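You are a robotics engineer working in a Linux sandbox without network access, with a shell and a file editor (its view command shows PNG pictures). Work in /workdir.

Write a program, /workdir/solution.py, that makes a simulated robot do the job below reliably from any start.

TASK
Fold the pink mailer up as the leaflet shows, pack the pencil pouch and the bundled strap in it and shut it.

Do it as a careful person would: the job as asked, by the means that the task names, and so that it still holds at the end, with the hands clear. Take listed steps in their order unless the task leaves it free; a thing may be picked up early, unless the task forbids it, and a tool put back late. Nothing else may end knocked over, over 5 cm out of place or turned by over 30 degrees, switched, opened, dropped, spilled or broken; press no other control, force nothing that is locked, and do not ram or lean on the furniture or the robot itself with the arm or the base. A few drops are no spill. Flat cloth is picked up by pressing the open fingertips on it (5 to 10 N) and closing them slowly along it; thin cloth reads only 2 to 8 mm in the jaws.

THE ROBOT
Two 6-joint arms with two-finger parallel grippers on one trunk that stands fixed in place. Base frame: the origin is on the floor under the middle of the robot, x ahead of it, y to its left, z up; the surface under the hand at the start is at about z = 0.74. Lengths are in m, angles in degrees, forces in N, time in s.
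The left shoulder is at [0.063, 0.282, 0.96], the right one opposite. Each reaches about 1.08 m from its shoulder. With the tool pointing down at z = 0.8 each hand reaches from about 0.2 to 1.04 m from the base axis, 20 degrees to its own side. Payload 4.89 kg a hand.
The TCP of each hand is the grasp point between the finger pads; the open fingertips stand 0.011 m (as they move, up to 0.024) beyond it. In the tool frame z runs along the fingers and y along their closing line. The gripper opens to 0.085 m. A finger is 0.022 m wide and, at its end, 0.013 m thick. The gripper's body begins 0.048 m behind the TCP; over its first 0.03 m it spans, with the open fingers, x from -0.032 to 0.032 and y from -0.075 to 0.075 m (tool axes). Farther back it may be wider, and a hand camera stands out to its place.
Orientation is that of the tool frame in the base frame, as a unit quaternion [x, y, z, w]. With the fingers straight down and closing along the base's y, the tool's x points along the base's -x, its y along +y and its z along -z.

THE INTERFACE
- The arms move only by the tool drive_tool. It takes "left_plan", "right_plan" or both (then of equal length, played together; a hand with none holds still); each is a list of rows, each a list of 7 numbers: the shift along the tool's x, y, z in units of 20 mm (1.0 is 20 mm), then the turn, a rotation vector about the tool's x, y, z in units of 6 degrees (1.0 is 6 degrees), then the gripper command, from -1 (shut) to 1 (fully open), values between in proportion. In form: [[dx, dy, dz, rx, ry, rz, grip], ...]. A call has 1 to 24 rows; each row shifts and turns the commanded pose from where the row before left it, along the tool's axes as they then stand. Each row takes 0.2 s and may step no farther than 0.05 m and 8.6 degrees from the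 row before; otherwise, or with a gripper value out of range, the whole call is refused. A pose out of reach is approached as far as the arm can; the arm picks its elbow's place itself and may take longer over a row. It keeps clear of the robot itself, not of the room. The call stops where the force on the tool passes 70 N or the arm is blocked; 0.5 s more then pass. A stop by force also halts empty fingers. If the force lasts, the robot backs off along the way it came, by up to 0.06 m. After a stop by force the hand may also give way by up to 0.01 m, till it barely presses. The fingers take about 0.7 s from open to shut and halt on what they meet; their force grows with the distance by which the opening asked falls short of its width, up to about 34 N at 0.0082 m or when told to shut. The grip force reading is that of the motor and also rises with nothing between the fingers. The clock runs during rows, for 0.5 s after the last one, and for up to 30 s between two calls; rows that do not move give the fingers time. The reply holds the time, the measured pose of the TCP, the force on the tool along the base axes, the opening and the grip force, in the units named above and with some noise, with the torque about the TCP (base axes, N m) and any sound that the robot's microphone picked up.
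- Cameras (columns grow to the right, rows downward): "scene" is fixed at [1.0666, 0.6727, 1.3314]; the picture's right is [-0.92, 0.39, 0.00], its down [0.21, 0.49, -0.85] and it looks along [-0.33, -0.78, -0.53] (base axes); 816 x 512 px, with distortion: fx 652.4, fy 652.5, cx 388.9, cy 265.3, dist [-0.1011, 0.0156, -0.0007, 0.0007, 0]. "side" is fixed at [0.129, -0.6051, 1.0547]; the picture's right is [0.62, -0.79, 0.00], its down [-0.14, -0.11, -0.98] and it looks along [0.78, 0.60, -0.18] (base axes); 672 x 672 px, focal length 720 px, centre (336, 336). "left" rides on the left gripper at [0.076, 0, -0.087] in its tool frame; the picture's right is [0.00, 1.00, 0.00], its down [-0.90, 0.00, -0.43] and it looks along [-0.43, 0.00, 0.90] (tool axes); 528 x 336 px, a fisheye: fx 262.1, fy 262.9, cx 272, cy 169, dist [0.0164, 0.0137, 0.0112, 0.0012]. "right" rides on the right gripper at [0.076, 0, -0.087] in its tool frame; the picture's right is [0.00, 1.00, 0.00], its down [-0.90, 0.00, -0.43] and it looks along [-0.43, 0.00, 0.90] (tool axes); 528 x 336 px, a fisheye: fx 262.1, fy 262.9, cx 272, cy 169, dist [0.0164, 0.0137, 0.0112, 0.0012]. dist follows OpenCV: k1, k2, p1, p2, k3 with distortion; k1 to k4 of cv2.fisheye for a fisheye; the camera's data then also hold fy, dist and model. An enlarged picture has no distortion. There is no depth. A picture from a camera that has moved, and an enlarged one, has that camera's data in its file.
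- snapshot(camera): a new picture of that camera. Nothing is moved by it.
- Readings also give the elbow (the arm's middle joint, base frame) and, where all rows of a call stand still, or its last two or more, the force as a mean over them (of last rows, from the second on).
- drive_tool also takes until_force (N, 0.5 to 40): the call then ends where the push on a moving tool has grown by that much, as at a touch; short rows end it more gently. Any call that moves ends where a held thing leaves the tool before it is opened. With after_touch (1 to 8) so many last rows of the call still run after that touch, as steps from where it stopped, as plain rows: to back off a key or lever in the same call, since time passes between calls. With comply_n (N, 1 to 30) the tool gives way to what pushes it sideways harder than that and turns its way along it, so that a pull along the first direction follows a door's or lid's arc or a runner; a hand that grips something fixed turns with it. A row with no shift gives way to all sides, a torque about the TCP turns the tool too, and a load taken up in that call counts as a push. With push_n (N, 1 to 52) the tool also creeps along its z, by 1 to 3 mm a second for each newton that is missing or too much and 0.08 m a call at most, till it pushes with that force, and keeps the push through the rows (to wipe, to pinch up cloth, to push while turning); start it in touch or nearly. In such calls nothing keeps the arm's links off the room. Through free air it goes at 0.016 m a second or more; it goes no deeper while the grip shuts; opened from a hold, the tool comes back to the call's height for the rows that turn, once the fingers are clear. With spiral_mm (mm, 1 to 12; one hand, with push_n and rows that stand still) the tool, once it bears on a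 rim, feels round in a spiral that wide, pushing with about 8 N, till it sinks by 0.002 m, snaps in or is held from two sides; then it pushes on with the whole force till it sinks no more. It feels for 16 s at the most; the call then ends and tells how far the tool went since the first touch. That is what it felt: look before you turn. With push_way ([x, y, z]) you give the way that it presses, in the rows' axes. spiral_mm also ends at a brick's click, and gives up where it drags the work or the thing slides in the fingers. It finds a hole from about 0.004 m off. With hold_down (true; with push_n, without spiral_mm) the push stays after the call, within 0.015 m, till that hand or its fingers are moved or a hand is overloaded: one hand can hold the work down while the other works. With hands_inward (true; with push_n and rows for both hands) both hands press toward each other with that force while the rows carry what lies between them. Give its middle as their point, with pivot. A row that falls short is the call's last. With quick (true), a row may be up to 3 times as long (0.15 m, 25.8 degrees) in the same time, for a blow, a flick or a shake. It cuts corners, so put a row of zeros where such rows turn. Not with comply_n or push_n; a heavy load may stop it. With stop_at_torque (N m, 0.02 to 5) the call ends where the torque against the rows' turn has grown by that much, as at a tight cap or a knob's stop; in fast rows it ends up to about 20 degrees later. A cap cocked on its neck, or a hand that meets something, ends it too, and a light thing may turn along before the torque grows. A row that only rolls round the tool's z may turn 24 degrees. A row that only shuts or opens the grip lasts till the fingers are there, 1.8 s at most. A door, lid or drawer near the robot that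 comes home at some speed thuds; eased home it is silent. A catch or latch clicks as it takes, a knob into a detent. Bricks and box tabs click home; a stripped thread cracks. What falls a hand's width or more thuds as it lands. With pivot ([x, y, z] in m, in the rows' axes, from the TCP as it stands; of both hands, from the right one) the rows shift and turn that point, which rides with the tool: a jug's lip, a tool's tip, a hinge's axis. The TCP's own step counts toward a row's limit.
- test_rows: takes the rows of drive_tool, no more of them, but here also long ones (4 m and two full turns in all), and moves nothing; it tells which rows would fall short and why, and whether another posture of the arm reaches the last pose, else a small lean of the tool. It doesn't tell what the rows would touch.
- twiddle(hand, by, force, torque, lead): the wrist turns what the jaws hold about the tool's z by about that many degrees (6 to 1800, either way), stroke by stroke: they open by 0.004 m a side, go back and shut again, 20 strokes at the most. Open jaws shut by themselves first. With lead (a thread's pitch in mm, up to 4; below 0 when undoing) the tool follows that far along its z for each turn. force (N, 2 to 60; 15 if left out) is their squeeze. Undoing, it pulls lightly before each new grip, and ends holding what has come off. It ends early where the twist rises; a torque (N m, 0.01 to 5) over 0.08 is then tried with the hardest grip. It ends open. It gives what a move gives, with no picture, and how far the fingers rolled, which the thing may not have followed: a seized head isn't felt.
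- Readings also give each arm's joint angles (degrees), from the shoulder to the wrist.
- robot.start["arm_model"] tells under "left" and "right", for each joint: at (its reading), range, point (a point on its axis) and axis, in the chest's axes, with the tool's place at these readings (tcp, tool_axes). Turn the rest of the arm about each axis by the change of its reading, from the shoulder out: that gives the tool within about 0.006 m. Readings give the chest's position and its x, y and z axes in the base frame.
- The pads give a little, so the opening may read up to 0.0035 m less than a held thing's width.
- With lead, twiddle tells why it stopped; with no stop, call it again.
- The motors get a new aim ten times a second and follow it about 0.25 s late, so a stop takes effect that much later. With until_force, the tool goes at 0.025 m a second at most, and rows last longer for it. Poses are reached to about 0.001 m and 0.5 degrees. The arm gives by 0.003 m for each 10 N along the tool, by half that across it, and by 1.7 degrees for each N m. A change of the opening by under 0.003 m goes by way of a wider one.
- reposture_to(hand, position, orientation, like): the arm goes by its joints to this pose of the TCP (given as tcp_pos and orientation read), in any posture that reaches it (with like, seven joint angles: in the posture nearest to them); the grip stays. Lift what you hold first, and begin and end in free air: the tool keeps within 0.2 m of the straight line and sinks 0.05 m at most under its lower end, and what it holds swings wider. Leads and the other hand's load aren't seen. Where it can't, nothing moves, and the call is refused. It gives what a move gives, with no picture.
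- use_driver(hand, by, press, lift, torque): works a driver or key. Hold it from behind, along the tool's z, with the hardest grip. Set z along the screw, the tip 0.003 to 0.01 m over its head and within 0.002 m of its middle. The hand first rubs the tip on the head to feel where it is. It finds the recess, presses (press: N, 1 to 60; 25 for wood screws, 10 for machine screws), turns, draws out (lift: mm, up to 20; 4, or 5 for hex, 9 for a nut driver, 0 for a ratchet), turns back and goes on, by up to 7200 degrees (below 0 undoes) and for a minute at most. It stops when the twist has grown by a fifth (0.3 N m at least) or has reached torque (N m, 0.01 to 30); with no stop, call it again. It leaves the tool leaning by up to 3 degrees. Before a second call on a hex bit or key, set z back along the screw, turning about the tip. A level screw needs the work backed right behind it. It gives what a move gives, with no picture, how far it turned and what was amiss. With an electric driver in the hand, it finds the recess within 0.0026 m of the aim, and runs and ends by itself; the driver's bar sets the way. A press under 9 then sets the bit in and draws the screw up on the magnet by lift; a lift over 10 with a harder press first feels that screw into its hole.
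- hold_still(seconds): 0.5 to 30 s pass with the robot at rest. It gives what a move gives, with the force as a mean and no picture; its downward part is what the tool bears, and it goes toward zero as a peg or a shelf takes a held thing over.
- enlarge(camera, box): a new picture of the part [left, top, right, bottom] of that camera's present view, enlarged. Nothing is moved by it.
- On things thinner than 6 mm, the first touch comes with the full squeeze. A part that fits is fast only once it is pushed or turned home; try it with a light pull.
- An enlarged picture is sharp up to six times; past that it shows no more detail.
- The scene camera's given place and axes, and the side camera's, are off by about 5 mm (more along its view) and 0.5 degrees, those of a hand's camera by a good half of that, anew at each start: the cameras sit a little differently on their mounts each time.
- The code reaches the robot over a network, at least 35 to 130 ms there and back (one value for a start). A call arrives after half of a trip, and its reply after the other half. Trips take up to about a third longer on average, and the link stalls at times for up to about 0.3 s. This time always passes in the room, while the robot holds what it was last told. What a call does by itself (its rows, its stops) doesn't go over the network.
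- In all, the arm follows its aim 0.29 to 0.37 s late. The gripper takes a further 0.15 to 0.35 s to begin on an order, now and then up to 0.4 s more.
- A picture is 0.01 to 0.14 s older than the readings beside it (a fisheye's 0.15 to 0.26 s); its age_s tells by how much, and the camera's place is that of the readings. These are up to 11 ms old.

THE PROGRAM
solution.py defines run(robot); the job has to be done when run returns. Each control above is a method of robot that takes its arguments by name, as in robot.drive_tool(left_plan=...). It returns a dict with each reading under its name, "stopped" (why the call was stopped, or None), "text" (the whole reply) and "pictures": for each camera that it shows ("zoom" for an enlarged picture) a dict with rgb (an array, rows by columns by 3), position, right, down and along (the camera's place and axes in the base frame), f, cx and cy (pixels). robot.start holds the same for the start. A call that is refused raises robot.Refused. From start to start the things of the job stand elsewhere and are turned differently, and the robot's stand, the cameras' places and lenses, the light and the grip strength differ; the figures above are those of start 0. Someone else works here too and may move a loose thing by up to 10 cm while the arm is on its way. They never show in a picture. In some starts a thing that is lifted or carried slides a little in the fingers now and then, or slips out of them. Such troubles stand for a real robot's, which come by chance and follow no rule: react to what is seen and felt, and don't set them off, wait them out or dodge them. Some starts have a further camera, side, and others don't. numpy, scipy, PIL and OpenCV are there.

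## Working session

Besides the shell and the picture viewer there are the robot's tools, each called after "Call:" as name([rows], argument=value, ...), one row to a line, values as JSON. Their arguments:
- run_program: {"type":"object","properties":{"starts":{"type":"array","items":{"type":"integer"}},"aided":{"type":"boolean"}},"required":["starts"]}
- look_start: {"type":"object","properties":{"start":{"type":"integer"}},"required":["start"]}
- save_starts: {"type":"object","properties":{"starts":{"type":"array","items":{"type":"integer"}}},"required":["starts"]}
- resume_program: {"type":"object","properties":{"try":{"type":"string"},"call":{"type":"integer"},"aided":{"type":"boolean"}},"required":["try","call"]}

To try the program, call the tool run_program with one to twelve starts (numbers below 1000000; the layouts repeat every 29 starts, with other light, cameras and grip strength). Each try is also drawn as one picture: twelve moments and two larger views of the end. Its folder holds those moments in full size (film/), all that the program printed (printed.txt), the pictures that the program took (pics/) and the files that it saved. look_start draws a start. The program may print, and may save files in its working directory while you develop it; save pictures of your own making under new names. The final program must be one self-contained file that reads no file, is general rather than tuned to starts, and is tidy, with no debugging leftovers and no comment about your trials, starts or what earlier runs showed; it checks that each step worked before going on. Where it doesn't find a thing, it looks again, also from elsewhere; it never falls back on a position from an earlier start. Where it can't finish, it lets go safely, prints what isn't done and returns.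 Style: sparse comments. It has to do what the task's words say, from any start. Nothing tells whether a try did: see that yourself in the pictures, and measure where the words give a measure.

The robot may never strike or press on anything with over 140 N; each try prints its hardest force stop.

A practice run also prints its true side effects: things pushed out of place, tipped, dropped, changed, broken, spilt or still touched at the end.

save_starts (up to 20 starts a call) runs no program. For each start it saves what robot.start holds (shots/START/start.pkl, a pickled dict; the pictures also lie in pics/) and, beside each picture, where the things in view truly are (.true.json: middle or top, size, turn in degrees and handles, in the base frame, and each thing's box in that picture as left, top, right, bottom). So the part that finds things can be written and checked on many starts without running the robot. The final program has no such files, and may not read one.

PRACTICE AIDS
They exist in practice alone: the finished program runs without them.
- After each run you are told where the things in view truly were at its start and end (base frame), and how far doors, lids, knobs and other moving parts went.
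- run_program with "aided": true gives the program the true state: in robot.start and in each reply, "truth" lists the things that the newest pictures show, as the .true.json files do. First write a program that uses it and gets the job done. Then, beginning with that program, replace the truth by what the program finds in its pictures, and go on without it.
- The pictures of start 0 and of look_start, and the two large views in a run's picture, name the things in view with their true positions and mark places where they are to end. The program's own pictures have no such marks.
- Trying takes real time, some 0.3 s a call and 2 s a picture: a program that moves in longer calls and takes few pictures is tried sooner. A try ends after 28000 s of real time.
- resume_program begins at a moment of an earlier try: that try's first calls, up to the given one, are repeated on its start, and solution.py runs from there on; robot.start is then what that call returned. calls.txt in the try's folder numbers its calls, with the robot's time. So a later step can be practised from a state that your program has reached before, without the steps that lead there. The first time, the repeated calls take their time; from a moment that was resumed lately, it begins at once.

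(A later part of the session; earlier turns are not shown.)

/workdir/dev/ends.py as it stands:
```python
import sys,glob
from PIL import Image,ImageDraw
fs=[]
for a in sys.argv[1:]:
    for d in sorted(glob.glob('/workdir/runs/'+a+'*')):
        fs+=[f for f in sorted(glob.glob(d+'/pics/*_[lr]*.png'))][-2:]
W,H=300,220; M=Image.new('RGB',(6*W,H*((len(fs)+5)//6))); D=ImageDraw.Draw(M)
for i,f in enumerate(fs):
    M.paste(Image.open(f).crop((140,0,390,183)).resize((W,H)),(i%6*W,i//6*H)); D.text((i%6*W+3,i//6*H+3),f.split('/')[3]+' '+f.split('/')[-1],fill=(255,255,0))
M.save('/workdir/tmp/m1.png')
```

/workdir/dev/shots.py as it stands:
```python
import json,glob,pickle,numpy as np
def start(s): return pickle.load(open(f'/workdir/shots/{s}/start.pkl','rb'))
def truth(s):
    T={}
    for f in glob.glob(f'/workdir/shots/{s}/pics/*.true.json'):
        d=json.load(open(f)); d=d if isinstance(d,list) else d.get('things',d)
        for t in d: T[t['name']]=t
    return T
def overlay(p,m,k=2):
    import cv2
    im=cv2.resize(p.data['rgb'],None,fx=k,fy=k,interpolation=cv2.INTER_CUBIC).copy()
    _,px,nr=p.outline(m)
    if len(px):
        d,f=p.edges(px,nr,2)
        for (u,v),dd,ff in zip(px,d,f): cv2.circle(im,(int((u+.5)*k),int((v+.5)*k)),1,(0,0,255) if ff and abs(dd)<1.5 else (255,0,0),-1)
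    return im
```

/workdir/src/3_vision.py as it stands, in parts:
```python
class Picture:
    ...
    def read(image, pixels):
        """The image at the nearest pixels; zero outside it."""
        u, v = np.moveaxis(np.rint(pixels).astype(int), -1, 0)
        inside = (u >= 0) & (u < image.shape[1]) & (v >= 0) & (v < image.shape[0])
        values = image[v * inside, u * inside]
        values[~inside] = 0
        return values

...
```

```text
truly, parts that move: pink mailer left front ear turns from 90 (shut) to 0 (open) degrees: -0 at the start, -1.2 to 153.5 on the way, 89.4 at the end; pink mailer right inner wall turns from 90 (shut) to 0 (open) degrees: 0 at the start, 0 to 109.1 on the way, 88.4 at the end; pink mailer left inner wall turns from 90 (shut) to 0 (open) degrees: 0 at the start, 0 to 107.1 on the way, 86.1 at the end; pink mailer left wall top turns from 90 (shut) to 0 (open) degrees: 0 at the start, 0 to 94.6 on the way, 93.2 at the end; pink mailer right wall top turns from 90 (shut) to 0 (open) degrees: 0 at the start, 0 to 93.5 on the way, 90.9 at the end; pink mailer left outer wall turns from 90 (shut) to 0 (open) degrees: -0 at the start, -0.1 to 90.4 on the way, 89.5 at the end; pink mailer front wall turns from 90 (shut) to 0 (open) degrees: 0 at the start, 0 to 96.3 on the way, 86.1 at the end; pink mailer right outer wall turns from 90 (shut) to 0 (open) degrees: -0 at the start, -0 to 90.4 on the way, 89.5 at the end
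The mailer is folded, packed and shut.

start 802558: the program ran to its end; ended at 678 s after 341 calls; force stops 0; side effects: none; picture: runs/080_start802558/film.png
truly, at the start (base frame, m): pink mailer middle [0.718, 0.108, 0.741], turned -111.0 degrees; pencil pouch middle [0.997, 0.234, 0.749], turned -94.0 degrees; pink mailer inside top [0.722, 0.106, 0.743], turned -111.0 degrees; bundled strap middle [0.916, -0.169, 0.748], turned -32.0 degrees; pink mailer left front ear middle [0.682, 0.241, 0.741], turned to -0.0 degrees (shut 90.0, open 0.0); pink mailer left inner wall middle [0.786, 0.281, 0.741], turned to 0.0 degrees (shut 90.0, open 0.0); pink mailer left wall top middle [0.774, 0.251, 0.741], turned to 0.0 degrees (shut 90.0, open 0.0); pink mailer left outer wall middle [0.762, 0.22, 0.741], turned to -0.0 degrees (shut 90.0, open 0.0); pink mailer right inner wall middle [0.65, -0.065, 0.741], turned to 0.0 degrees (shut 90.0, open 0.0); pink mailer right wall top middle [0.662, -0.035, 0.741], turned to 0.0 degrees (shut 90.0, open 0.0); pivot pin middle [0.715, -0.32, 0.763], turned -90.0 degrees; pink mailer front wall middle [0.641, 0.138, 0.741], turned to 0.0 degrees (shut 90.0, open 0.0); pink mailer right outer wall middle [0.674, -0.004, 0.741], turned to -0.0 degrees (shut 90.0, open 0.0); pink mailer right back ear middle [0.754, -0.026, 0.741], turned to 0.0 degrees (shut 90.0, open 0.0); pink mailer right front ear middle [0.601, 0.035, 0.741], turned to -0.0 degrees (shut 90.0, open 0.0); return spring middle [0.785, -0.32, 0.755], turned -90.0 degrees
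truly, at the end (base frame, m): pink mailer middle [0.665, 0.057, 0.741], turned -88.0 degrees; pencil pouch middle [0.657, 0.059, 0.752], turned -88.0 degrees; pink mailer inside top [0.669, 0.058, 0.743], turned -88.0 degrees; bundled strap middle [0.657, 0.058, 0.769], turned 92.0 degrees; pink mailer right wall top middle [0.668, -0.03, 0.801], turned to 89.9 degrees (shut 90.0, open 0.0); pink mailer left wall top middle [0.661, 0.145, 0.8], turned to 92.2 degrees (shut 90.0, open 0.0); pink mailer right outer wall middle [0.668, -0.034, 0.771], turned to 89.5 degrees (shut 90.0, open 0.0); pink mailer right front ear middle [0.636, -0.031, 0.771], turned to 89.4 degrees (shut 90.0, open 0.0); pink mailer left outer wall middle [0.661, 0.148, 0.771], turned to 89.5 degrees (shut 90.0, open 0.0); pink mailer left front ear middle [0.629, 0.144, 0.771], turned to 89.4 degrees (shut 90.0, open 0.0); pink mailer right lid wing middle [0.669, -0.022, 0.777], turned to 89.2 degrees (shut 90.0, open 0.0); pink mailer right inner wall middle [0.668, -0.026, 0.772], turned to 89.4 degrees (shut 90.0, open 0.0); pink mailer left lid wing middle [0.663, 0.137, 0.777], turned to 89.6 degrees (shut 90.0, open 0.0); pink mailer left inner wall middle [0.661, 0.141, 0.771], turned to 87.1 degrees (shut 90.0, open 0.0); pink mailer right back ear middle [0.698, -0.029, 0.769], turned to 89.5 degrees (shut 90.0, open 0.0); pink mailer left back ear middle [0.691, 0.146, 0.769], turned to 89.5 degrees (shut 90.0, open 0.0)
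truly, parts that move: pink mailer left front ear turns from 90 (shut) to 0 (open) degrees: -0 at the start, -1.2 to 153.8 on the way, 89.4 at the end; pink mailer left inner wall turns from 90 (shut) to 0 (open) degrees: 0 at the start, 0 to 109.4 on the way, 87.1 at the end; pink mailer left wall top turns from 90 (shut) to 0 (open) degrees: 0 at the start, 0 to 94 on the way, 92.2 at the end; pink mailer left outer wall turns from 90 (shut) to 0 (open) degrees: -0 at the start, -0.1 to 90.4 on the way, 89.5 at the end; pink mailer right inner wall turns from 90 (shut) to 0 (open) degrees: 0 at the start, 0 to 108.6 on the way, 89.4 at the end; pink mailer right wall top turns from 90 (shut) to 0 (open) degrees: 0 at the start, 0 to 92.6 on the way, 89.9 at the end; pink mailer front wall turns from 90 (shut) to 0 (open) degrees: 0 at the start, 0 to 96.7 on the way, 86.2 at the end; pink mailer right outer wall turns from 90 (shut) to 0 (open) degrees: -0 at the start, -0 to 90.4 on the way, 89.5 at the end
The mailer is folded, packed and shut.

start 705989: the program ran to its end; ended at 684 s after 342 calls; force stops 0; side effects: none; picture: runs/080_start705989/film.png
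truly, at the start (base frame, m): pink mailer middle [0.7, -0.094, 0.741], turned -110.0 degrees; pencil pouch middle [0.934, 0.052, 0.749], turned -22.0 degrees; pink mailer inside top [0.704, -0.095, 0.743], turned -110.0 degrees; bundled strap middle [0.832, -0.37, 0.748], turned 101.0 degrees; pink mailer left front ear middle [0.662, 0.039, 0.741], turned to -0.0 degrees (shut 90.0, open 0.0); pink mailer front wall middle [0.622, -0.065, 0.741], turned to 0.0 degrees (shut 90.0, open 0.0); pink mailer left wall top middle [0.754, 0.05, 0.741], turned to 0.0 degrees (shut 90.0, open 0.0); pink mailer left inner wall middle [0.765, 0.08, 0.741], turned to 0.0 degrees (shut 90.0, open 0.0); pink mailer left outer wall middle [0.742, 0.019, 0.741], turned to -0.0 degrees (shut 90.0, open 0.0); pink mailer right front ear middle [0.585, -0.169, 0.741], turned to -0.0 degrees (shut 90.0, open 0.0); pink mailer left back ear middle [0.816, -0.018, 0.741], turned to 0.0 degrees (shut 90.0, open 0.0)
truly, at the end (base frame, m): pink mailer middle [0.668, -0.101, 0.741], turned -84.0 degrees; pencil pouch middle [0.663, -0.103, 0.752], turned -85.0 degrees; pink mailer inside top [0.672, -0.1, 0.743], turned -84.0 degrees; bundled strap middle [0.663, -0.101, 0.769], turned -84.0 degrees; pink mailer left wall top middle [0.659, -0.013, 0.801], turned to 90.1 degrees (shut 90.0, open 0.0); pink mailer right wall top middle [0.676, -0.188, 0.8], turned to 92.5 degrees (shut 90.0, open 0.0); pink mailer left outer wall middle [0.659, -0.01, 0.771], turned to 89.5 degrees (shut 90.0, open 0.0); pink mailer left front ear middle [0.627, -0.016, 0.771], turned to 89.4 degrees (shut 90.0, open 0.0); pink mailer right outer wall middle [0.677, -0.191, 0.771], turned to 89.5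 degrees (shut 90.0, open 0.0); pink mailer right front ear middle [0.644, -0.191, 0.771], turned to 89.4 degrees (shut 90.0, open 0.0); pink mailer left lid wing middle [0.661, -0.021, 0.777], turned to 89.4 degrees (shut 90.0, open 0.0); pink mailer right lid wing middle [0.676, -0.18, 0.777], turned to 89.0 degrees (shut 90.0, open 0.0); pink mailer left inner wall middle [0.66, -0.017, 0.772], turned to 89.2 degrees (shut 90.0, open 0.0); pivot pin middle [0.715, -0.47, 0.763], turned -90.0 degrees; pink mailer right inner wall middle [0.676, -0.184, 0.771], turned to 86.8 degrees (shut 90.0, open 0.0); pink mailer left back ear middle [0.689, -0.011, 0.769], turned to 89.5 degrees (shut 90.0, open 0.0)
truly, parts that move: pink mailer left front ear turns from 90 (shut) to 0 (open) degrees: -0 at the start, -1.2 to 158.4 on the way, 89.4 at the end; pink mailer front wall turns from 90 (shut) to 0 (open) degrees: 0 at the start, 0 to 96.6 on the way, 86.1 at the end; pink mailer left wall top turns from 90 (shut) to 0 (open) degrees: 0 at the start, 0 to 92.9 on the way, 90.1 at the end; pink mailer left inner wall turns from 90 (shut) to 0 (open) degrees: 0 at the start, 0 to 109.7 on the way, 89.2 at the end; pink mailer left outer wall turns from 90 (shut) to 0 (open) degrees: -0 at the start, -0.1 to 90.4 on the way, 89.5 at the end; pink mailer right front ear turns from 90 (shut) to 0 (open) degrees: -0 at the start, -1.2 to 149.2 on the way, 89.4 at the end; pink mailer left back ear turns from 90 (shut) to 0 (open) degrees: 0 at the start, -28.6 to 150 on the way, 89.5 at the end; pink mailer right back ear turns from 90 (shut) to 0 (open) degrees: 0 at the start, -28.5 to 151.9 on the way, 89.5 at the end
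The mailer is folded, packed and shut.

start 622500: the program ran to its end; ended at 693 s after 331 calls; force stops 0; side effects: none; picture: runs/080_start622500/film.png
truly, at the start (base frame, m): pink mailer middle [0.742, 0.117, 0.741], turned -106.0 degrees; pencil pouch middle [0.942, 0.23, 0.749], turned 6.0 degrees; pink mailer inside top [0.745, 0.116, 0.743], turned -106.0 degrees; bundled strap middle [0.922, -0.205, 0.748], turned 170.0 degrees; pink mailer left inner wall middle [0.792, 0.296, 0.741], turned to 0.0 degrees (shut 90.0, open 0.0); pink mailer left front ear middle [0.692, 0.246, 0.741], turned to -0.0 degrees (shut 90.0, open 0.0); pink mailer left wall top middle [0.783, 0.265, 0.741], turned to 0.0 degrees (shut 90.0, open 0.0); pink mailer left outer wall middle [0.774, 0.233, 0.741], turned to -0.0 degrees (shut 90.0, open 0.0); pink mailer left back ear middle [0.851, 0.202, 0.741], turned to 0.0 degrees (shut 90.0, open 0.0); pink mailer front wall middle [0.661, 0.139, 0.741], turned to 0.0 degrees (shut 90.0, open 0.0); pivot pin middle [0.715, -0.32, 0.763], turned -90.0 degrees; pink mailer back wall middle [0.822, 0.094, 0.741], turned to -0.0 degrees (shut 90.0, open 0.0); pink mailer left lid wing middle [0.929, 0.17, 0.741], turned to 0.0 degrees (shut 90.0, open 0.0); ball grip middle [0.715, -0.405, 0.758], turned -90.0 degrees; pink mailer right inner wall middle [0.692, -0.062, 0.741], turned to 0.0 degrees (shut 90.0, open 0.0); return spring middle [0.785, -0.32, 0.755], turned -90.0 degrees
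truly, at the end (base frame, m): pink mailer middle [0.663, 0.052, 0.741], turned -87.0 degrees; pencil pouch middle [0.657, 0.056, 0.752], turned -88.0 degrees; pink mailer inside top [0.667, 0.052, 0.743], turned -87.0 degrees; bundled strap middle [0.657, 0.05, 0.769], turned -87.0 degrees; pink mailer right wall top middle [0.667, -0.036, 0.801], turned to 89.7 degrees (shut 90.0, open 0.0); pink mailer left wall top middle [0.659, 0.139, 0.8], turned to 92.5 degrees (shut 90.0, open 0.0); pink mailer right outer wall middle [0.667, -0.039, 0.771], turned to 89.5 degrees (shut 90.0, open 0.0); pink mailer left outer wall middle [0.659, 0.143, 0.771], turned to 89.5 degrees (shut 90.0, open 0.0); pink mailer left front ear middle [0.627, 0.138, 0.771], turned to 89.4 degrees (shut 90.0, open 0.0); pink mailer right front ear middle [0.635, -0.037, 0.771], turned to 89.4 degrees (shut 90.0, open 0.0); pink mailer left lid wing middle [0.66, 0.131, 0.777], turned to 89.0 degrees (shut 90.0, open 0.0); pink mailer right lid wing middle [0.668, -0.028, 0.777], turned to 90.2 degrees (shut 90.0, open 0.0); pink mailer right inner wall middle [0.667, -0.032, 0.772], turned to 89.6 degrees (shut 90.0, open 0.0); pink mailer left inner wall middle [0.66, 0.135, 0.771], turned to 86.8 degrees (shut 90.0, open 0.0); pink mailer right back ear middle [0.697, -0.035, 0.769], turned to 89.5 degrees (shut 90.0, open 0.0); pink mailer left back ear middle [0.689, 0.14, 0.769], turned to 89.5 degrees (shut 90.0, open 0.0)
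truly, parts that move: pink mailer left inner wall turns from 90 (shut) to 0 (open) degrees: 0 at the start, 0 to 109.4 on the way, 86.8 at the end; pink mailer left front ear turns from 90 (shut) to 0 (open) degrees: -0 at the start, -1.2 to 156.8 on the way, 89.4 at the end; pink mailer left wall top turns from 90 (shut) to 0 (open) degrees: 0 at the start, 0 to 94.1 on the way, 92.5 at the end; pink mailer left outer wall turns from 90 (shut) to 0 (open) degrees: -0 at the start, -0.1 to 90.4 on the way, 89.5 at the end; pink mailer left back ear turns from 90 (shut) to 0 (open) degrees: 0 at the start, -27.9 to 150 on the way, 89.5 at the end; pink mailer front wall turns from 90 (shut) to 0 (open) degrees: 0 at the start, 0 to 97.3 on the way, 86.4 at the end; pink mailer back wall turns from 90 (shut) to 0 (open) degrees: -0 at the start, -0 to 150.3 on the way, 91.3 at the end; pink mailer left lid wing turns from 90 (shut) to 0 (open) degrees: 0 at the start, -1.4 to 164.6 on the way, 89 at the end
The mailer is folded, packed and shut.

start 506589: the program ran to its end; ended at 676 s after 323 calls; force stops 0; side effects: none; picture: runs/080_start506589/film.png
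truly, at the start (base frame, m): pink mailer middle [0.708, -0.047, 0.741], turned -108.0 degrees; pencil pouch middle [0.933, 0.109, 0.749], turned 164.0 degrees; pink mailer inside top [0.712, -0.048, 0.743], turned -108.0 degrees; bundled strap middle [0.946, -0.298, 0.748], turned -48.0 degrees; pink mailer left front ear middle [0.665, 0.084, 0.741], turned to -0.0 degrees (shut 90.0, open 0.0); pink mailer right inner wall middle [0.649, -0.223, 0.741], turned to 0.0 degrees (shut 90.0, open 0.0); pink mailer left inner wall middle [0.767, 0.129, 0.741], turned to 0.0 degrees (shut 90.0, open 0.0); pink mailer right wall top middle [0.66, -0.193, 0.741], turned to 0.0 degrees (shut 90.0, open 0.0); pink mailer left wall top middle [0.757, 0.098, 0.741], turned to 0.0 degrees (shut 90.0, open 0.0); pink mailer right outer wall middle [0.67, -0.161, 0.741], turned to -0.0 degrees (shut 90.0, open 0.0); pink mailer left outer wall middle [0.746, 0.067, 0.741], turned to -0.0 degrees (shut 90.0, open 0.0); pink mailer right front ear middle [0.595, -0.126, 0.741], turned to -0.0 degrees (shut 90.0, open 0.0); pink mailer right back ear middle [0.751, -0.179, 0.741], turned to 0.0 degrees (shut 90.0, open 0.0); pivot pin middle [0.715, -0.47, 0.763], turned -90.0 degrees; pink mailer front wall middle [0.629, -0.021, 0.741], turned to 0.0 degrees (shut 90.0, open 0.0); pink mailer right lid wing middle [0.834, -0.196, 0.741], turned to 0.0 degrees (shut 90.0, open 0.0)
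truly, at the end (base frame, m): pink mailer middle [0.669, -0.058, 0.741], turned -87.0 degrees; pencil pouch middle [0.663, -0.056, 0.752], turned 94.0 degrees; pink mailer inside top [0.673, -0.058, 0.743], turned -87.0 degrees; bundled strap middle [0.663, -0.057, 0.769], turned 94.0 degrees; pink mailer right wall top middle [0.674, -0.146, 0.8], turned to 91.9 degrees (shut 90.0, open 0.0); pink mailer left wall top middle [0.664, 0.029, 0.8], turned to 91.1 degrees (shut 90.0, open 0.0); pink mailer right outer wall middle [0.674, -0.149, 0.771], turned to 89.5 degrees (shut 90.0, open 0.0); pink mailer right front ear middle [0.642, -0.147, 0.771], turned to 89.4 degrees (shut 90.0, open 0.0); pink mailer left front ear middle [0.632, 0.027, 0.771], turned to 89.4 degrees (shut 90.0, open 0.0); pink mailer left outer wall middle [0.663, 0.033, 0.771], turned to 89.5 degrees (shut 90.0, open 0.0); pink mailer right lid wing middle [0.674, -0.138, 0.777], turned to 89.0 degrees (shut 90.0, open 0.0); pink mailer right inner wall middle [0.674, -0.142, 0.771], turned to 87.4 degrees (shut 90.0, open 0.0); pink mailer left lid wing middle [0.665, 0.022, 0.777], turned to 89.4 degrees (shut 90.0, open 0.0); pink mailer left inner wall middle [0.664, 0.026, 0.771], turned to 88.2 degrees (shut 90.0, open 0.0); pink mailer right back ear middle [0.704, -0.144, 0.769], turned to 89.5 degrees (shut 90.0, open 0.0); pink mailer left back ear middle [0.693, 0.031, 0.769], turned to 89.5 degrees (shut 90.0, open 0.0)
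truly, parts that move: pink mailer left front ear turns from 90 (shut) to 0 (open) degrees: -0 at the start, -1.2 to 153.5 on the way, 89.4 at the end; pink mailer right inner wall turns from 90 (shut) to 0 (open) degrees: 0 at the start, 0 to 101.2 on the way, 87.4 at the end; pink mailer left inner wall turns from 90 (shut) to 0 (open) degrees: 0 at the start, 0 to 108.9 on the way, 88.2 at the end; pink mailer right wall top turns from 90 (shut) to 0 (open) degrees: 0 at the start, 0 to 93.7 on the way, 91.9 at the end; pink mailer left wall top turns from 90 (shut) to 0 (open) degrees: 0 at the start, 0 to 93.8 on the way, 91.1 at the end; pink mailer right outer wall turns from 90 (shut) to 0 (open) degrees: -0 at the start, -0 to 90.4 on the way, 89.5 at the end; pink mailer left outer wall turns from 90 (shut) to 0 (open) degrees: -0 at the start, -0.1 to 90.4 on the way, 89.5 at the end; pink mailer right front ear turns from 90 (shut) to 0 (open) degrees: -0 at the start, -1.2 to 149.8 on the way, 89.4 at the end
The mailer is folded, packed and shut.

start 30468: the program ran to its end; ended at 695 s after 323 calls; force stops 0; side effects: none; picture: runs/080_start30468/film.png
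truly, at the start (base frame, m): pink mailer middle [0.735, 0.08, 0.741], turned -109.0 degrees; pencil pouch middle [0.958, 0.253, 0.749], turned -120.0 degrees; pink mailer inside top [0.739, 0.078, 0.743], turned -109.0 degrees; bundled strap middle [0.785, -0.168, 0.748], turned 23.0 degrees; pivot pin middle [0.715, -0.32, 0.763], turned -90.0 degrees; pink mailer right inner wall middle [0.675, -0.096, 0.741], turned to 0.0 degrees (shut 90.0, open 0.0); ball grip middle [0.715, -0.405, 0.758], turned -90.0 degrees; return spring middle [0.785, -0.32, 0.755], turned -90.0 degrees; pink mailer left inner wall middle [0.794, 0.256, 0.741], turned to 0.0 degrees (shut 90.0, open 0.0); pink mailer right wall top middle [0.686, -0.066, 0.741], turned to 0.0 degrees (shut 90.0, open 0.0); pink mailer left front ear middle [0.692, 0.211, 0.741], turned to -0.0 degrees (shut 90.0, open 0.0); pink mailer left wall top middle [0.784, 0.225, 0.741], turned to 0.0 degrees (shut 90.0, open 0.0); press ram middle [0.865, -0.32, 0.791], turned -90.0 degrees; pink mailer right outer wall middle [0.696, -0.034, 0.741], turned to -0.0 degrees (shut 90.0, open 0.0); pink mailer left outer wall middle [0.773, 0.194, 0.741], turned to -0.0 degrees (shut 90.0, open 0.0); pink mailer right front ear middle [0.621, 0.001, 0.741], turned to -0.0 degrees (shut 90.0, open 0.0)
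truly, at the end (base frame, m): pink mailer middle [0.658, 0.09, 0.741], turned -86.0 degrees; pencil pouch middle [0.651, 0.088, 0.752], turned 95.0 degrees; pink mailer inside top [0.662, 0.09, 0.743], turned -86.0 degrees; bundled strap middle [0.651, 0.088, 0.769], turned 95.0 degrees; pink mailer right wall top middle [0.665, 0.002, 0.8], turned to 91.6 degrees (shut 90.0, open 0.0); pink mailer left wall top middle [0.651, 0.177, 0.8], turned to 92.4 degrees (shut 90.0, open 0.0); pink mailer right outer wall middle [0.665, -0.001, 0.771], turned to 89.5 degrees (shut 90.0, open 0.0); pink mailer right front ear middle [0.632, 0.0, 0.771], turned to 89.4 degrees (shut 90.0, open 0.0); pink mailer left front ear middle [0.619, 0.174, 0.771], turned to 89.4 degrees (shut 90.0, open 0.0); pink mailer left outer wall middle [0.651, 0.18, 0.771], turned to 89.5 degrees (shut 90.0, open 0.0); pink mailer right lid wing middle [0.665, 0.01, 0.777], turned to 90.3 degrees (shut 90.0, open 0.0); pink mailer right inner wall middle [0.664, 0.006, 0.771], turned to 87.7 degrees (shut 90.0, open 0.0); pink mailer left lid wing middle [0.652, 0.169, 0.777], turned to 89.0 degrees (shut 90.0, open 0.0); pink mailer left inner wall middle [0.651, 0.173, 0.771], turned to 86.9 degrees (shut 90.0, open 0.0); pink mailer right back ear middle [0.694, 0.005, 0.769], turned to 89.5 degrees (shut 90.0, open 0.0); pink mailer left back ear middle [0.68, 0.179, 0.769], turned to 89.5 degrees (shut 90.0, open 0.0)
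truly, parts that move: pink mailer right inner wall turns from 90 (shut) to 0 (open) degrees: 0 at the start, 0 to 109.5 on the way, 87.7 at the end; pink mailer left inner wall turns from 90 (shut) to 0 (open) degrees: 0 at the start, 0 to 109.2 on the way, 86.9 at the end; pink mailer right wall top turns from 90 (shut) to 0 (open) degrees: 0 at the start, 0 to 94.5 on the way, 91.6 at the end; pink mailer left front ear turns from 90 (shut) to 0 (open) degrees: -0 at the start, -1.3 to 156 on the way, 89.4 at the end; pink mailer left wall top turns from 90 (shut) to 0 (open) degrees: 0 at the start, 0 to 93.9 on the way, 92.4 at the end; pink mailer right outer wall turns from 90 (shut) to 0 (open) degrees: -0 at the start, -0 to 90.4 on the way, 89.5 at the end; pink mailer left outer wall turns from 90 (shut) to 0 (open) degrees: -0 at the start, -0.1 to 90.4 on the way, 89.5 at the end; pink mailer right front ear turns from 90 (shut) to 0 (open) degrees: -0 at the start, -1.3 to 156.7 on the way, 89.4 at the end
The mailer is folded, packed and shut.

start 801464: the program ran to its end; ended at 720 s after 342 calls; force stops 0; side effects: none; picture: runs/080_start801464/film.png
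truly, at the start (base frame, m): pink mailer middle [0.713, -0.019, 0.741], turned -118.0 degrees; pencil pouch middle [0.84, 0.27, 0.749], turned 11.0 degrees; pink mailer inside top [0.717, -0.021, 0.743], turned -118.0 degrees; bundled strap middle [0.993, -0.169, 0.748], turned -95.0 degrees; pivot pin middle [0.715, -0.32, 0.763], turned -90.0 degrees; ball grip middle [0.715, -0.405, 0.758], turned -90.0 degrees; press ram middle [0.865, -0.32, 0.791], turned -90.0 degrees; return spring middle [0.785, -0.32, 0.755], turned -90.0 degrees; upper die middle [0.785, -0.405, 0.752], turned -90.0 degrees; pink mailer left front ear middle [0.692, 0.118, 0.741], turned to -0.0 degrees (shut 90.0, open 0.0); pink mailer left inner wall middle [0.799, 0.146, 0.741], turned to 0.0 degrees (shut 90.0, open 0.0); pink mailer right inner wall middle [0.628, -0.184, 0.741], turned to 0.0 degrees (shut 90.0, open 0.0); lower die middle [0.865, -0.378, 0.762], turned -90.0 degrees; depth stop middle [0.865, -0.432, 0.771], turned -90.0 degrees; pink mailer left wall top middle [0.784, 0.117, 0.741], turned to 0.0 degrees (shut 90.0, open 0.0); die block middle [0.865, -0.376, 0.751], turned -90.0 degrees
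truly, at the end (base frame, m): pink mailer middle [0.674, 0.062, 0.741], turned -90.0 degrees; pencil pouch middle [0.668, 0.062, 0.752], turned -91.0 degrees; pink mailer inside top [0.678, 0.062, 0.743], turned -90.0 degrees; bundled strap middle [0.667, 0.064, 0.769], turned -91.0 degrees; pink mailer right wall top middle [0.673, -0.026, 0.8], turned to 91.7 degrees (shut 90.0, open 0.0); pink mailer left wall top middle [0.674, 0.15, 0.8], turned to 92.8 degrees (shut 90.0, open 0.0); pink mailer right outer wall middle [0.673, -0.029, 0.771], turned to 89.5 degrees (shut 90.0, open 0.0); pink mailer right front ear middle [0.641, -0.025, 0.771], turned to 89.4 degrees (shut 90.0, open 0.0); pink mailer left outer wall middle [0.674, 0.153, 0.771], turned to 89.5 degrees (shut 90.0, open 0.0); pink mailer left front ear middle [0.642, 0.15, 0.771], turned to 89.4 degrees (shut 90.0, open 0.0); pink mailer right lid wing middle [0.676, -0.017, 0.777], turned to 90.4 degrees (shut 90.0, open 0.0); pink mailer right inner wall middle [0.673, -0.022, 0.771], turned to 87.6 degrees (shut 90.0, open 0.0); pink mailer left lid wing middle [0.676, 0.142, 0.777], turned to 89.0 degrees (shut 90.0, open 0.0); pink mailer left inner wall middle [0.674, 0.146, 0.771], turned to 86.5 degrees (shut 90.0, open 0.0); pink mailer right back ear middle [0.704, -0.026, 0.77], turned to 89.5 degrees (shut 90.0, open 0.0); pink mailer left back ear middle [0.705, 0.15, 0.77], turned to 89.5 degrees (shut 90.0, open 0.0)
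truly, parts that move: pink mailer left front ear turns from 90 (shut) to 0 (open) degrees: -0 at the start, -1.2 to 153.6 on the way, 89.4 at the end; pink mailer left inner wall turns from 90 (shut) to 0 (open) degrees: 0 at the start, 0 to 108.4 on the way, 86.5 at the end; pink mailer right inner wall turns from 90 (shut) to 0 (open) degrees: 0 at the start, 0 to 103.1 on the way, 87.6 at the end; pink mailer left wall top turns from 90 (shut) to 0 (open) degrees: 0 at the start, 0 to 94.5 on the way, 92.8 at the end; pink mailer right back ear turns from 90 (shut) to 0 (open) degrees: 0 at the start, -27.4 to 146.2 on the way, 89.5 at the end; pink mailer right lid wing turns from 90 (shut) to 0 (open) degrees: 0 at the start, 0 to 172 on the way, 90.4 at the end; pink mailer right wall top turns from 90 (shut) to 0 (open) degrees: 0 at the start, 0 to 94.5 on the way, 91.7 at the end; pink mailer right outer wall turns from 90 (shut) to 0 (open) degrees: -0 at the start, -0 to 90.4 on the way, 89.5 at the end
The mailer is folded, packed and shut.
```

```bash
cd /workdir; python dev/ends.py 080_start; python - <<'E'
import glob
from PIL import Image,ImageDraw
fs=[f for f in sorted(glob.glob('runs/080_start245634/pics/*_[lr]*.png'))]
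print(len(fs))
fs=fs[-36:]
W,H=220,140;C=9
M=Image.new('RGB',(C*W,H*((len(fs)+C-1)//C)));D=ImageDraw.Draw(M)
for i,f in enumerate(fs):
    M.paste(Image.open(f).resize((W,H)),(i%C*W,i//C*H));D.text((i%C*W+3,i//C*H+3),f.split('/')[-1],fill=(255,255,0))
M.save('tmp/m.png')
E
grep -n "cannot reach its place" -B22 solution.py | sed -n 1,50p
```

```text
68
318-    def gap(self, hand):
319-        return min(FULL, 1000 * self.reply[hand + '_opening'])
320-
321-    def force(self, hand):
322-        return vec(*self.reply.get(hand + '_mean force', self.reply[hand + '_wrist_force']))
323-
324-    def pose(self, hand):
325-        R = Rotation.from_quat(self.reply[hand + '_orientation']).as_matrix()
326-        return Pose(1000 * vec(*self.reply[hand + '_tcp_pos']), R, self.gap(hand))
327-
328-    def rebase(self, hand, gap=None):
329-        """Takes the aim anew from the readings."""
330-        now = self.pose(hand).jaws(self.aim[hand].gap if gap is None else gap)
331-        if np.linalg.norm(self.force(hand)) > 2:
332-            now = now.loaded(self.force(hand), self.reply[hand + '_torque'])
333-        self.aim[hand] = now
334-
335-    def across(self, hand, start, goal):
336-        """Poses from start to goal: the fingertips go straight, the wrist turns within its limits."""
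337-        arm = self.linkage[hand]
338-        a, b = arm.posture(start), arm.posture(goal)
339-        if a is None or not arm.reaches(goal):
340:            raise Trouble('the %s hand cannot reach its place' % hand)
```

View /workdir/tmp/m1.png

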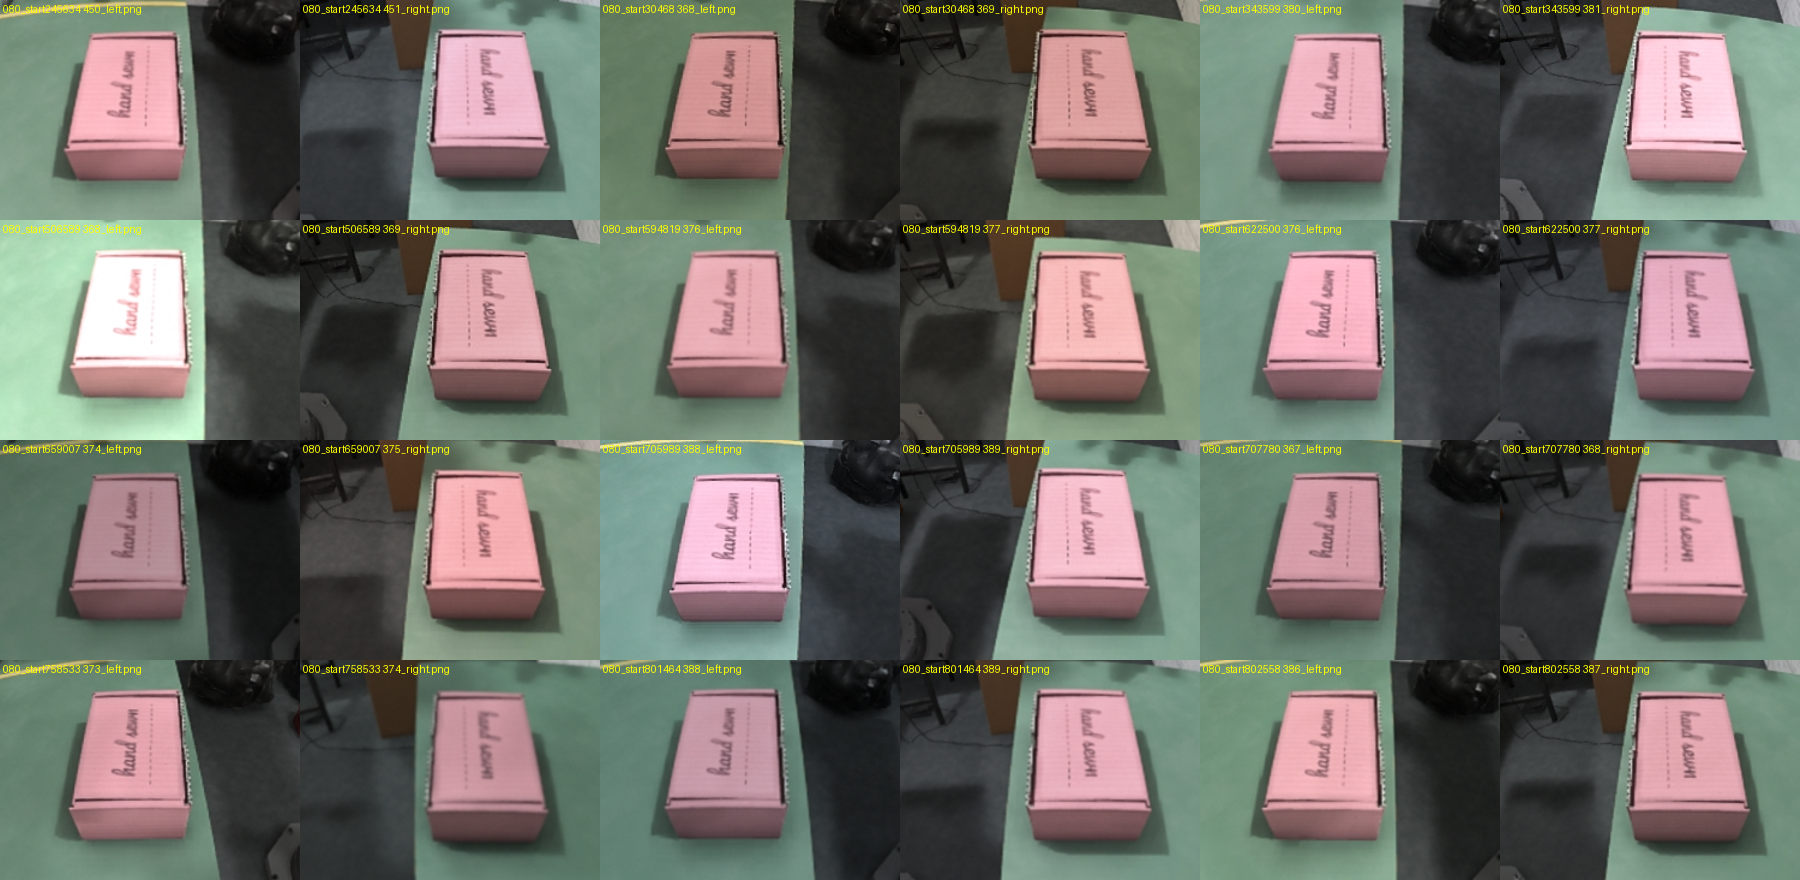

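View /workdir/tmp/m.png

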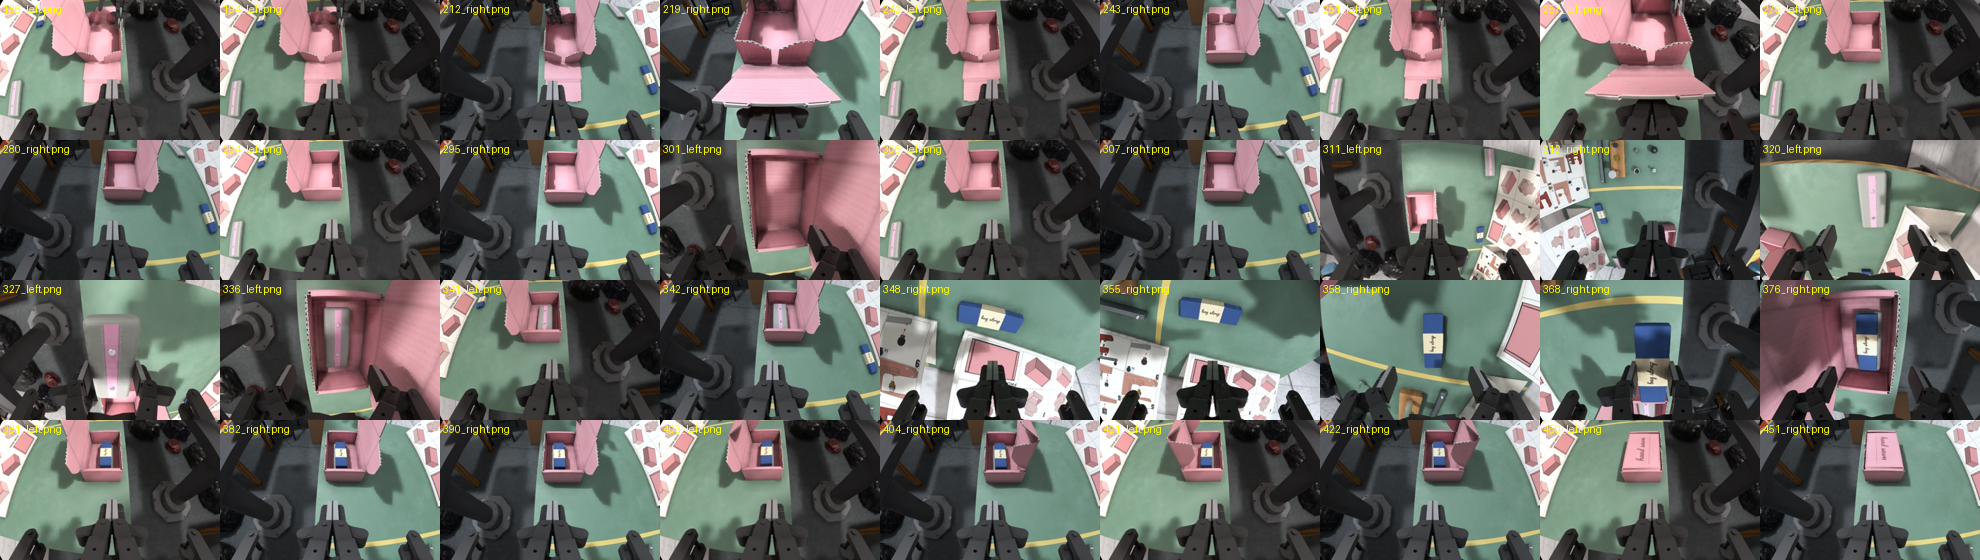

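```bash
cd /workdir; sed -n 335,400p solution.py; grep -n "class Linkage" solution.py; sed -n '/^class Linkage/,/^class [A-Z]/p' solution.py | head -75; sed -n '/    def travel/,/    def approach/p' solution.py; sed -n '/    def reaches(self, hand/,/^$/p' solution.py
```

```text
    def across(self, hand, start, goal):
        """Poses from start to goal: the fingertips go straight, the wrist turns within its limits."""
        arm = self.linkage[hand]
        a, b = arm.posture(start), arm.posture(goal)
        if a is None or not arm.reaches(goal):
            raise Trouble('the %s hand cannot reach its place' % hand)
        n = int(np.abs(b - a)[3:].max() / 30) + 1
        return [Pose.of_tip(start.tip() + t * (goal.tip() - start.tip()), arm.forward(a + t * (b - a))[1], goal.gap)
                for t in np.arange(1, n) / n] + [goal]

    def rows(self, paths, step, swing):
        at = {hand: self.aim[hand] for hand in paths}
        rows = {hand: [] for hand in paths}
        for goals in zip(*paths.values()):
            legs = {hand: (goal.p - at[hand].p, spin_of(at[hand].R.T @ goal.R), goal) for hand, goal in zip(paths, goals)}
            n = max(max(np.linalg.norm(shift) / step, np.degrees(np.linalg.norm(spin)) / swing)
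                    for shift, spin, _ in legs.values())
            n = max(1, int(np.ceil(n)))
            for hand, (shift, spin, goal) in legs.items():
                R = at[hand].R
                for gap in np.linspace(at[hand].gap, goal.gap, n + 1)[1:]:
                    grip = np.clip(2 * gap / FULL - 1, -1, 1)
                    rows[hand].append([float(v) for v in (*(R.T @ shift / n / 20), *(np.degrees(spin) / n / 6), grip)])
                    R = R @ Rotation.from_rotvec(spin / n).as_matrix()
                at[hand] = goal
        return rows

    def move(self, paths, step=40, swing=8, **options):
        """Returns why the move was stopped, or None."""
        rows = self.rows(paths, step, swing)
        if not options:
            rows = {hand: plan + [[0.] * 6 + plan[-1][6:]] for hand, plan in rows.items()}
        for first in range(0, len(next(iter(rows.values()))), 24):
            plans = {hand + '_plan': plan[first:first + 24] for hand, plan in rows.items()}
            self.reply = self.robot.drive_tool(**plans, **options)
            self.heard += str(self.reply.get('heard', ''))
            if self.reply['stopped']:
                for hand in paths:
                    self.rebase(hand, (plans[hand + '_plan'][-1][6] + 1) * FULL / 2)
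                return self.reply['stopped']
        for hand, path in paths.items():
            free = not options and np.linalg.norm(self.force(hand)) < 2.5
            self.aim[hand] = self.pose(hand).jaws(path[-1].gap) if free else path[-1]
        return None

    def wait(self, seconds=.5):
        self.reply = self.robot.hold_still(seconds=seconds)


class Picture:
    """A picture of a hand camera. The mount is that camera's error: a shift and a turn in its own axes."""

    def __init__(self, data, mount):
        self.data, self.mount = data, mount
        self.place, self.axes = 1000 * vec(*data['position']), np.array([data[k] for k in ('right', 'down', 'along')])
        red, green, blue = cv2.split(cv2.GaussianBlur(data['rgb'].astype(np.float32), (0, 0), .7) + 5)
        self.reds, light = (red, red - green), np.max([red, green, blue], 0)
        self.colour = np.dstack([np.log(red / green).clip(-.35, .3), np.log(blue / green).clip(-.45, .45)])
        self.lit = light > np.where(blue > 1.35 * green, .2, .42) * np.percentile(light, 85)
        self.card = self.lit & (self.colour[..., 1] > -.17) & (red < 2 * green) & ((red > 1.04 * green) | (red > 250))
        self.colour[self.lit & ~self.card, 0] = self.colour[self.lit & ~self.card, 0].clip(None, .04)

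    def project(self, points, mount=None):
        mount, data = self.mount if mount is None else mount, self.data
        d = ((points - self.place) @ self.axes.T - mount[:3]) @ cv2.Rodrigues(np.radians(mount[3:]))[0]
        radius = np.hypot(d[..., 0], d[..., 1]) + 1e-9
239:class Linkage:
class Linkage:
    """Kinematics of one arm, from the model that the robot gives."""
    JOINTS = [0, 1, 3, 4, 5, 6]

    def __init__(self, start, hand):
        model = start['arm_model'][hand]
        chest, axes = 1000 * vec(*start['chest position']), np.array(start['chest axes'])
        self.home = np.array(model['at'])[self.JOINTS]
        self.low, self.high = np.array(model['range'])[self.JOINTS].T
        self.points = chest + 1000 * np.array(model['point'])[self.JOINTS] @ axes
        self.axes = unit(np.array(model['axis'])[self.JOINTS] @ axes)
        self.tcp = chest + 1000 * np.array(model['tcp']) @ axes
        self.tool = Rotation.from_matrix((np.array(model['tool_axes']) @ axes).T).as_matrix()

    def forward(self, q):
        """TCP, tool axes, and each joint's point and axis."""
        spins = Rotation.from_rotvec(self.axes * np.radians(q - self.home)[:, None]).as_matrix()
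        R, shift, points, axes = np.eye(3), np.zeros(3), [], []
        for point, axis, spin in zip(self.points, self.axes, spins):
            points.append(R @ point + shift)
            axes.append(R @ axis)
            R = R @ spin
            shift = points[-1] - R @ point
        return R @ self.tcp + shift, R @ self.tool, np.array(points), np.array(axes)

    def follow(self, q, pose):
        """The joint angles after going straight to the pose, limits aside; None if out of reach."""
        for _ in range(60):
            p, R, points, axes = self.forward(q)
            miss = np.r_[pose.p - p, 200 * spin_of(pose.R @ R.T)]
            size = np.linalg.norm(miss)
            if size < .5:
                return q
            J = np.vstack([np.cross(axes, p - points).T, 200 * axes.T])
            change = np.degrees(J.T @ np.linalg.solve(J @ J.T + 25 * np.eye(6), miss * min(1, 70 / size)))
            q = q + change * min(1, 20 / np.abs(change).max())
        return None

    def posture(self, pose):
        """Joint angles for the pose with the elbow up and the wrist as at the start."""
        swing = Rotation.align_vectors([pose.R[:, 2]], [self.tool[:, 2]])[0].as_matrix()
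        q = self.follow(self.home, Pose(pose.p, swing @ self.tool, 0))
        q = q if q is None else self.follow(q, pose)
        if q is not None:
            q[5] = (q[5] + 180) % 360 - 180
        return q

    def drawn_in(self, pose):
        """The pose, brought as far toward the robot as the arm's length asks."""
        for _ in range(12):
            q = self.posture(pose)
            if q is not None and q[2] > 14:
                break
            pose = pose.shifted(-20 * unit(pose.p * (1, 1, 0)))
        return pose

    def reaches(self, *poses):
        """Whether the arm can go through the poses in one posture."""
        q = self.posture(poses[0])
        for pose in poses:
            q = q if q is None else self.follow(q, pose)
            if q is None or np.any(q < self.low + 3) or np.any(q > self.high - 3) or q[2] < 14:
                return False
        return True


def spin_of(R):
    return Rotation.from_matrix(R).as_rotvec()


class Arms:
    def travel(self, goals, height, *then):
        routes = {hand: self.route(hand, goal, height) + list(then) for hand, goal in goals.items()}
        longest = max(map(len, routes.values()))
        self.both({hand: route + route[-1:] * (longest - len(route)) for hand, route in routes.items()})

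    def approach(self, hand, pose, by, height):
    def reaches(self, hand, *poses):
        return self.linkage[hand].reaches(*map(self.mailer.frame.out, poses))
```

```bash
cd /workdir; python - <<'E'
import json,glob
L=open('runs/080_start245634/calls.txt').read().split('\n')
snaps=[i for i,l in enumerate(L) if 'snapshot' in l]
fs=sorted(glob.glob('runs/080_start245634/pics/*_[lr]*.png'))[2:]
m=dict(zip(snaps,fs))
on=False
for i,l in enumerate(L):
    f=m.get(i,'').split('/')[-1]
    if f.startswith('280'): on=True
    if on: print(l,f)
    if f.startswith('295'): break
E
cat dev/mock.py | head -70
```

```text
238 472.2 s snapshot 280_right.png
239 480.0 s drive_tool 
240 481.2 s drive_tool 
241 483.1 s drive_tool 
242 484.5 s drive_tool 
243 485.9 s drive_tool 
244 487.7 s drive_tool 
245 489.0 s drive_tool 
246 490.4 s drive_tool 
247 496.1 s drive_tool 
248 497.2 s drive_tool 
249 499.1 s drive_tool 
250 500.2 s hold_still 
251 500.2 s snapshot 294_left.png
252 500.3 s snapshot 295_right.png
import sys,glob; sys.path.insert(0,'/workdir/dev')
from shots import *
import kin
exec(''.join(open(f).read() for f in sorted(glob.glob('/workdir/src/*.py'))))
np.set_printoptions(precision=0,suppress=True,linewidth=200)
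_lf=lid_fold
def true_frame(t): return Frame(t['centre'][0]*1000,t['centre'][1]*1000,t['yaw'])
class Bot:
    Refused=KeyError
    def __init__(s,n):
        s.start=start(n); s.L={h:Linkage(s.start,h) for h in SIDE}; s.q={h:s.L[h].home.copy() for h in SIDE}; s.K={h:kin.Arm(h) for h in SIDE}
        s.P={h:Pose(*s.L[h].forward(s.q[h])[:2],85) for h in SIDE}; s.notes={}; s.stage=''; s.calls=0; s.t=0; s.obst=None
    def note(s,key,v,info):
        k=(s.stage,key)
        if k not in s.notes or v<s.notes[k][0]: s.notes[k]=(round(v),info)
    def reply(s):
        r={'stopped':None}
        for h,p in s.P.items():
            r.update({h+'_tcp_pos':p.p/1000,h+'_orientation':Rotation.from_matrix(p.R).as_quat(),h+'_opening':max(p.gap,3)/1000,h+'_wrist_force':[0,0,0],h+'_torque':[0,0,0]})
        return r
    def hold_still(s,seconds): return s.reply()
    def drive_tool(s,**kw):
        s.calls+=1; n=len(kw.get('left_plan') or kw['right_plan']); s.t+=.2*n+.5
        import inspect; where=[f.function+':%d'%f.lineno for f in inspect.stack(0) if f.function in Job.__dict__ and f.function!='__init__'][:1]
        for i in range(n):
            for h in SIDE:
                if h+'_plan' not in kw: continue
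                r=np.array(kw[h+'_plan'][i]); p=s.P[h]; assert np.linalg.norm(r[:3])<=2.5 and np.linalg.norm(r[3:6])*6<=8.6
                s.P[h]=p=Pose(p.p+p.R@r[:3]*20,p.R@Rotation.from_rotvec(np.radians(r[3:6]*6)).as_matrix(),(r[6]+1)*42.5)
                L=s.L[h]; q=L.follow(s.q[h],p)
                if q is None: s.note(h+' reach',-1,where); continue
                m=np.minimum(q-L.low,L.high-q); m[2]=min(q[2]-14,164-q[2])
                if m.min()<8: s.note(h+' J%d'%(m.argmin()+1),m.min(),where)
                if np.abs(q-s.q[h]).max()>30: s.note(h+' jump',-np.abs(q-s.q[h]).max(),where)
                s.q[h]=q; s.K[h].q=q
            if i%3==2 or i==n-1:
                d=kin.between(s.K['left'],s.K['right'],s.P['left'].gap,s.P['right'].gap) if FULLCHECK else (99,)
                if d[0]<15: s.note('arms',d[0],(d[1:],where))
                for h in SIDE:
                    if h+'_plan' not in kw: continue
                    for k,v,r in kin.body(s.K[h],s.P[h].gap):
                        for nm,tree in s.obst.items():
                            d=tree.query(v,distance_upper_bound=r+15)[0].min()-r
                            if d<(15 if nm!='box' else 2.5): s.note(h+' '+nm,d,(k,where))
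        r=s.reply()
        if kw.get('until_force')==3: r['stopped']='touch'
        return r
lid_fold=lambda m,p:90 if p[0] is None else _lf(m,p)
class Mock(Job):
    def look(s,*h): return [None]
    def recognise(s,p,u): return True
    def feel(s,*a): pass
    def spot(s,item,hand): return True
    def work_place(s):
        if 'AT' not in os.environ: return super().work_place()
        x,d=map(float,os.environ['AT'].split(',')); return Frame(*s.bench.out(vec(x,d,0))[:2],np.clip(s.bench.yaw,-106,-74))
    def draw_near(s,item):
        super().draw_near(item); m=s.mailer.frame.into(item.frame.o)*(1,1,0); w=vec(205*np.sign(m[0]),170,0)-m; w*=min(1,110/np.linalg.norm(w))
        item.frame=Frame(*s.mailer.frame.out(m+w)[:2],item.frame.yaw); print('   drag',item.name,m[:2],w[:2])
    def pick(s,item):
        s.robot.obst.pop(item.name); item.slid=lambda *a:0; r=super().pick(item); item.find=lambda *a:Frame(*s.mailer.frame.o[:2],s.mailer.frame.yaw); s.picks=getattr(s,'picks',[])+[r]; return r
    def survey(s):
        T=s.T; s.overview(720,230); m=true_frame(T['pink mailer']); x,y,_=m.o
        s.travel({hand: s.mailer.frame.into(Pose.of_tip(vec(x-50, y/2 - k * 170, BENCH + 300), tool(180, 0, 10))) for hand, k in SIDE.items()}, 300)
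        s.mailer=Mailer(m); s.bench=bench_of(T)
        for it in s.items: it.frame=true_frame(T[it.name])
def bench_of(T):
    if T['pencil pouch']['centre'][0]<.7:
        T['pivot pin']=dict(centre=[.838,-.322],yaw=-45,size=[.016,.016,.046]); T['press ram']=dict(centre=[.944,-.216],yaw=-45,size=[.02,.02,.096])
    if 'pivot pin' not in T:
```

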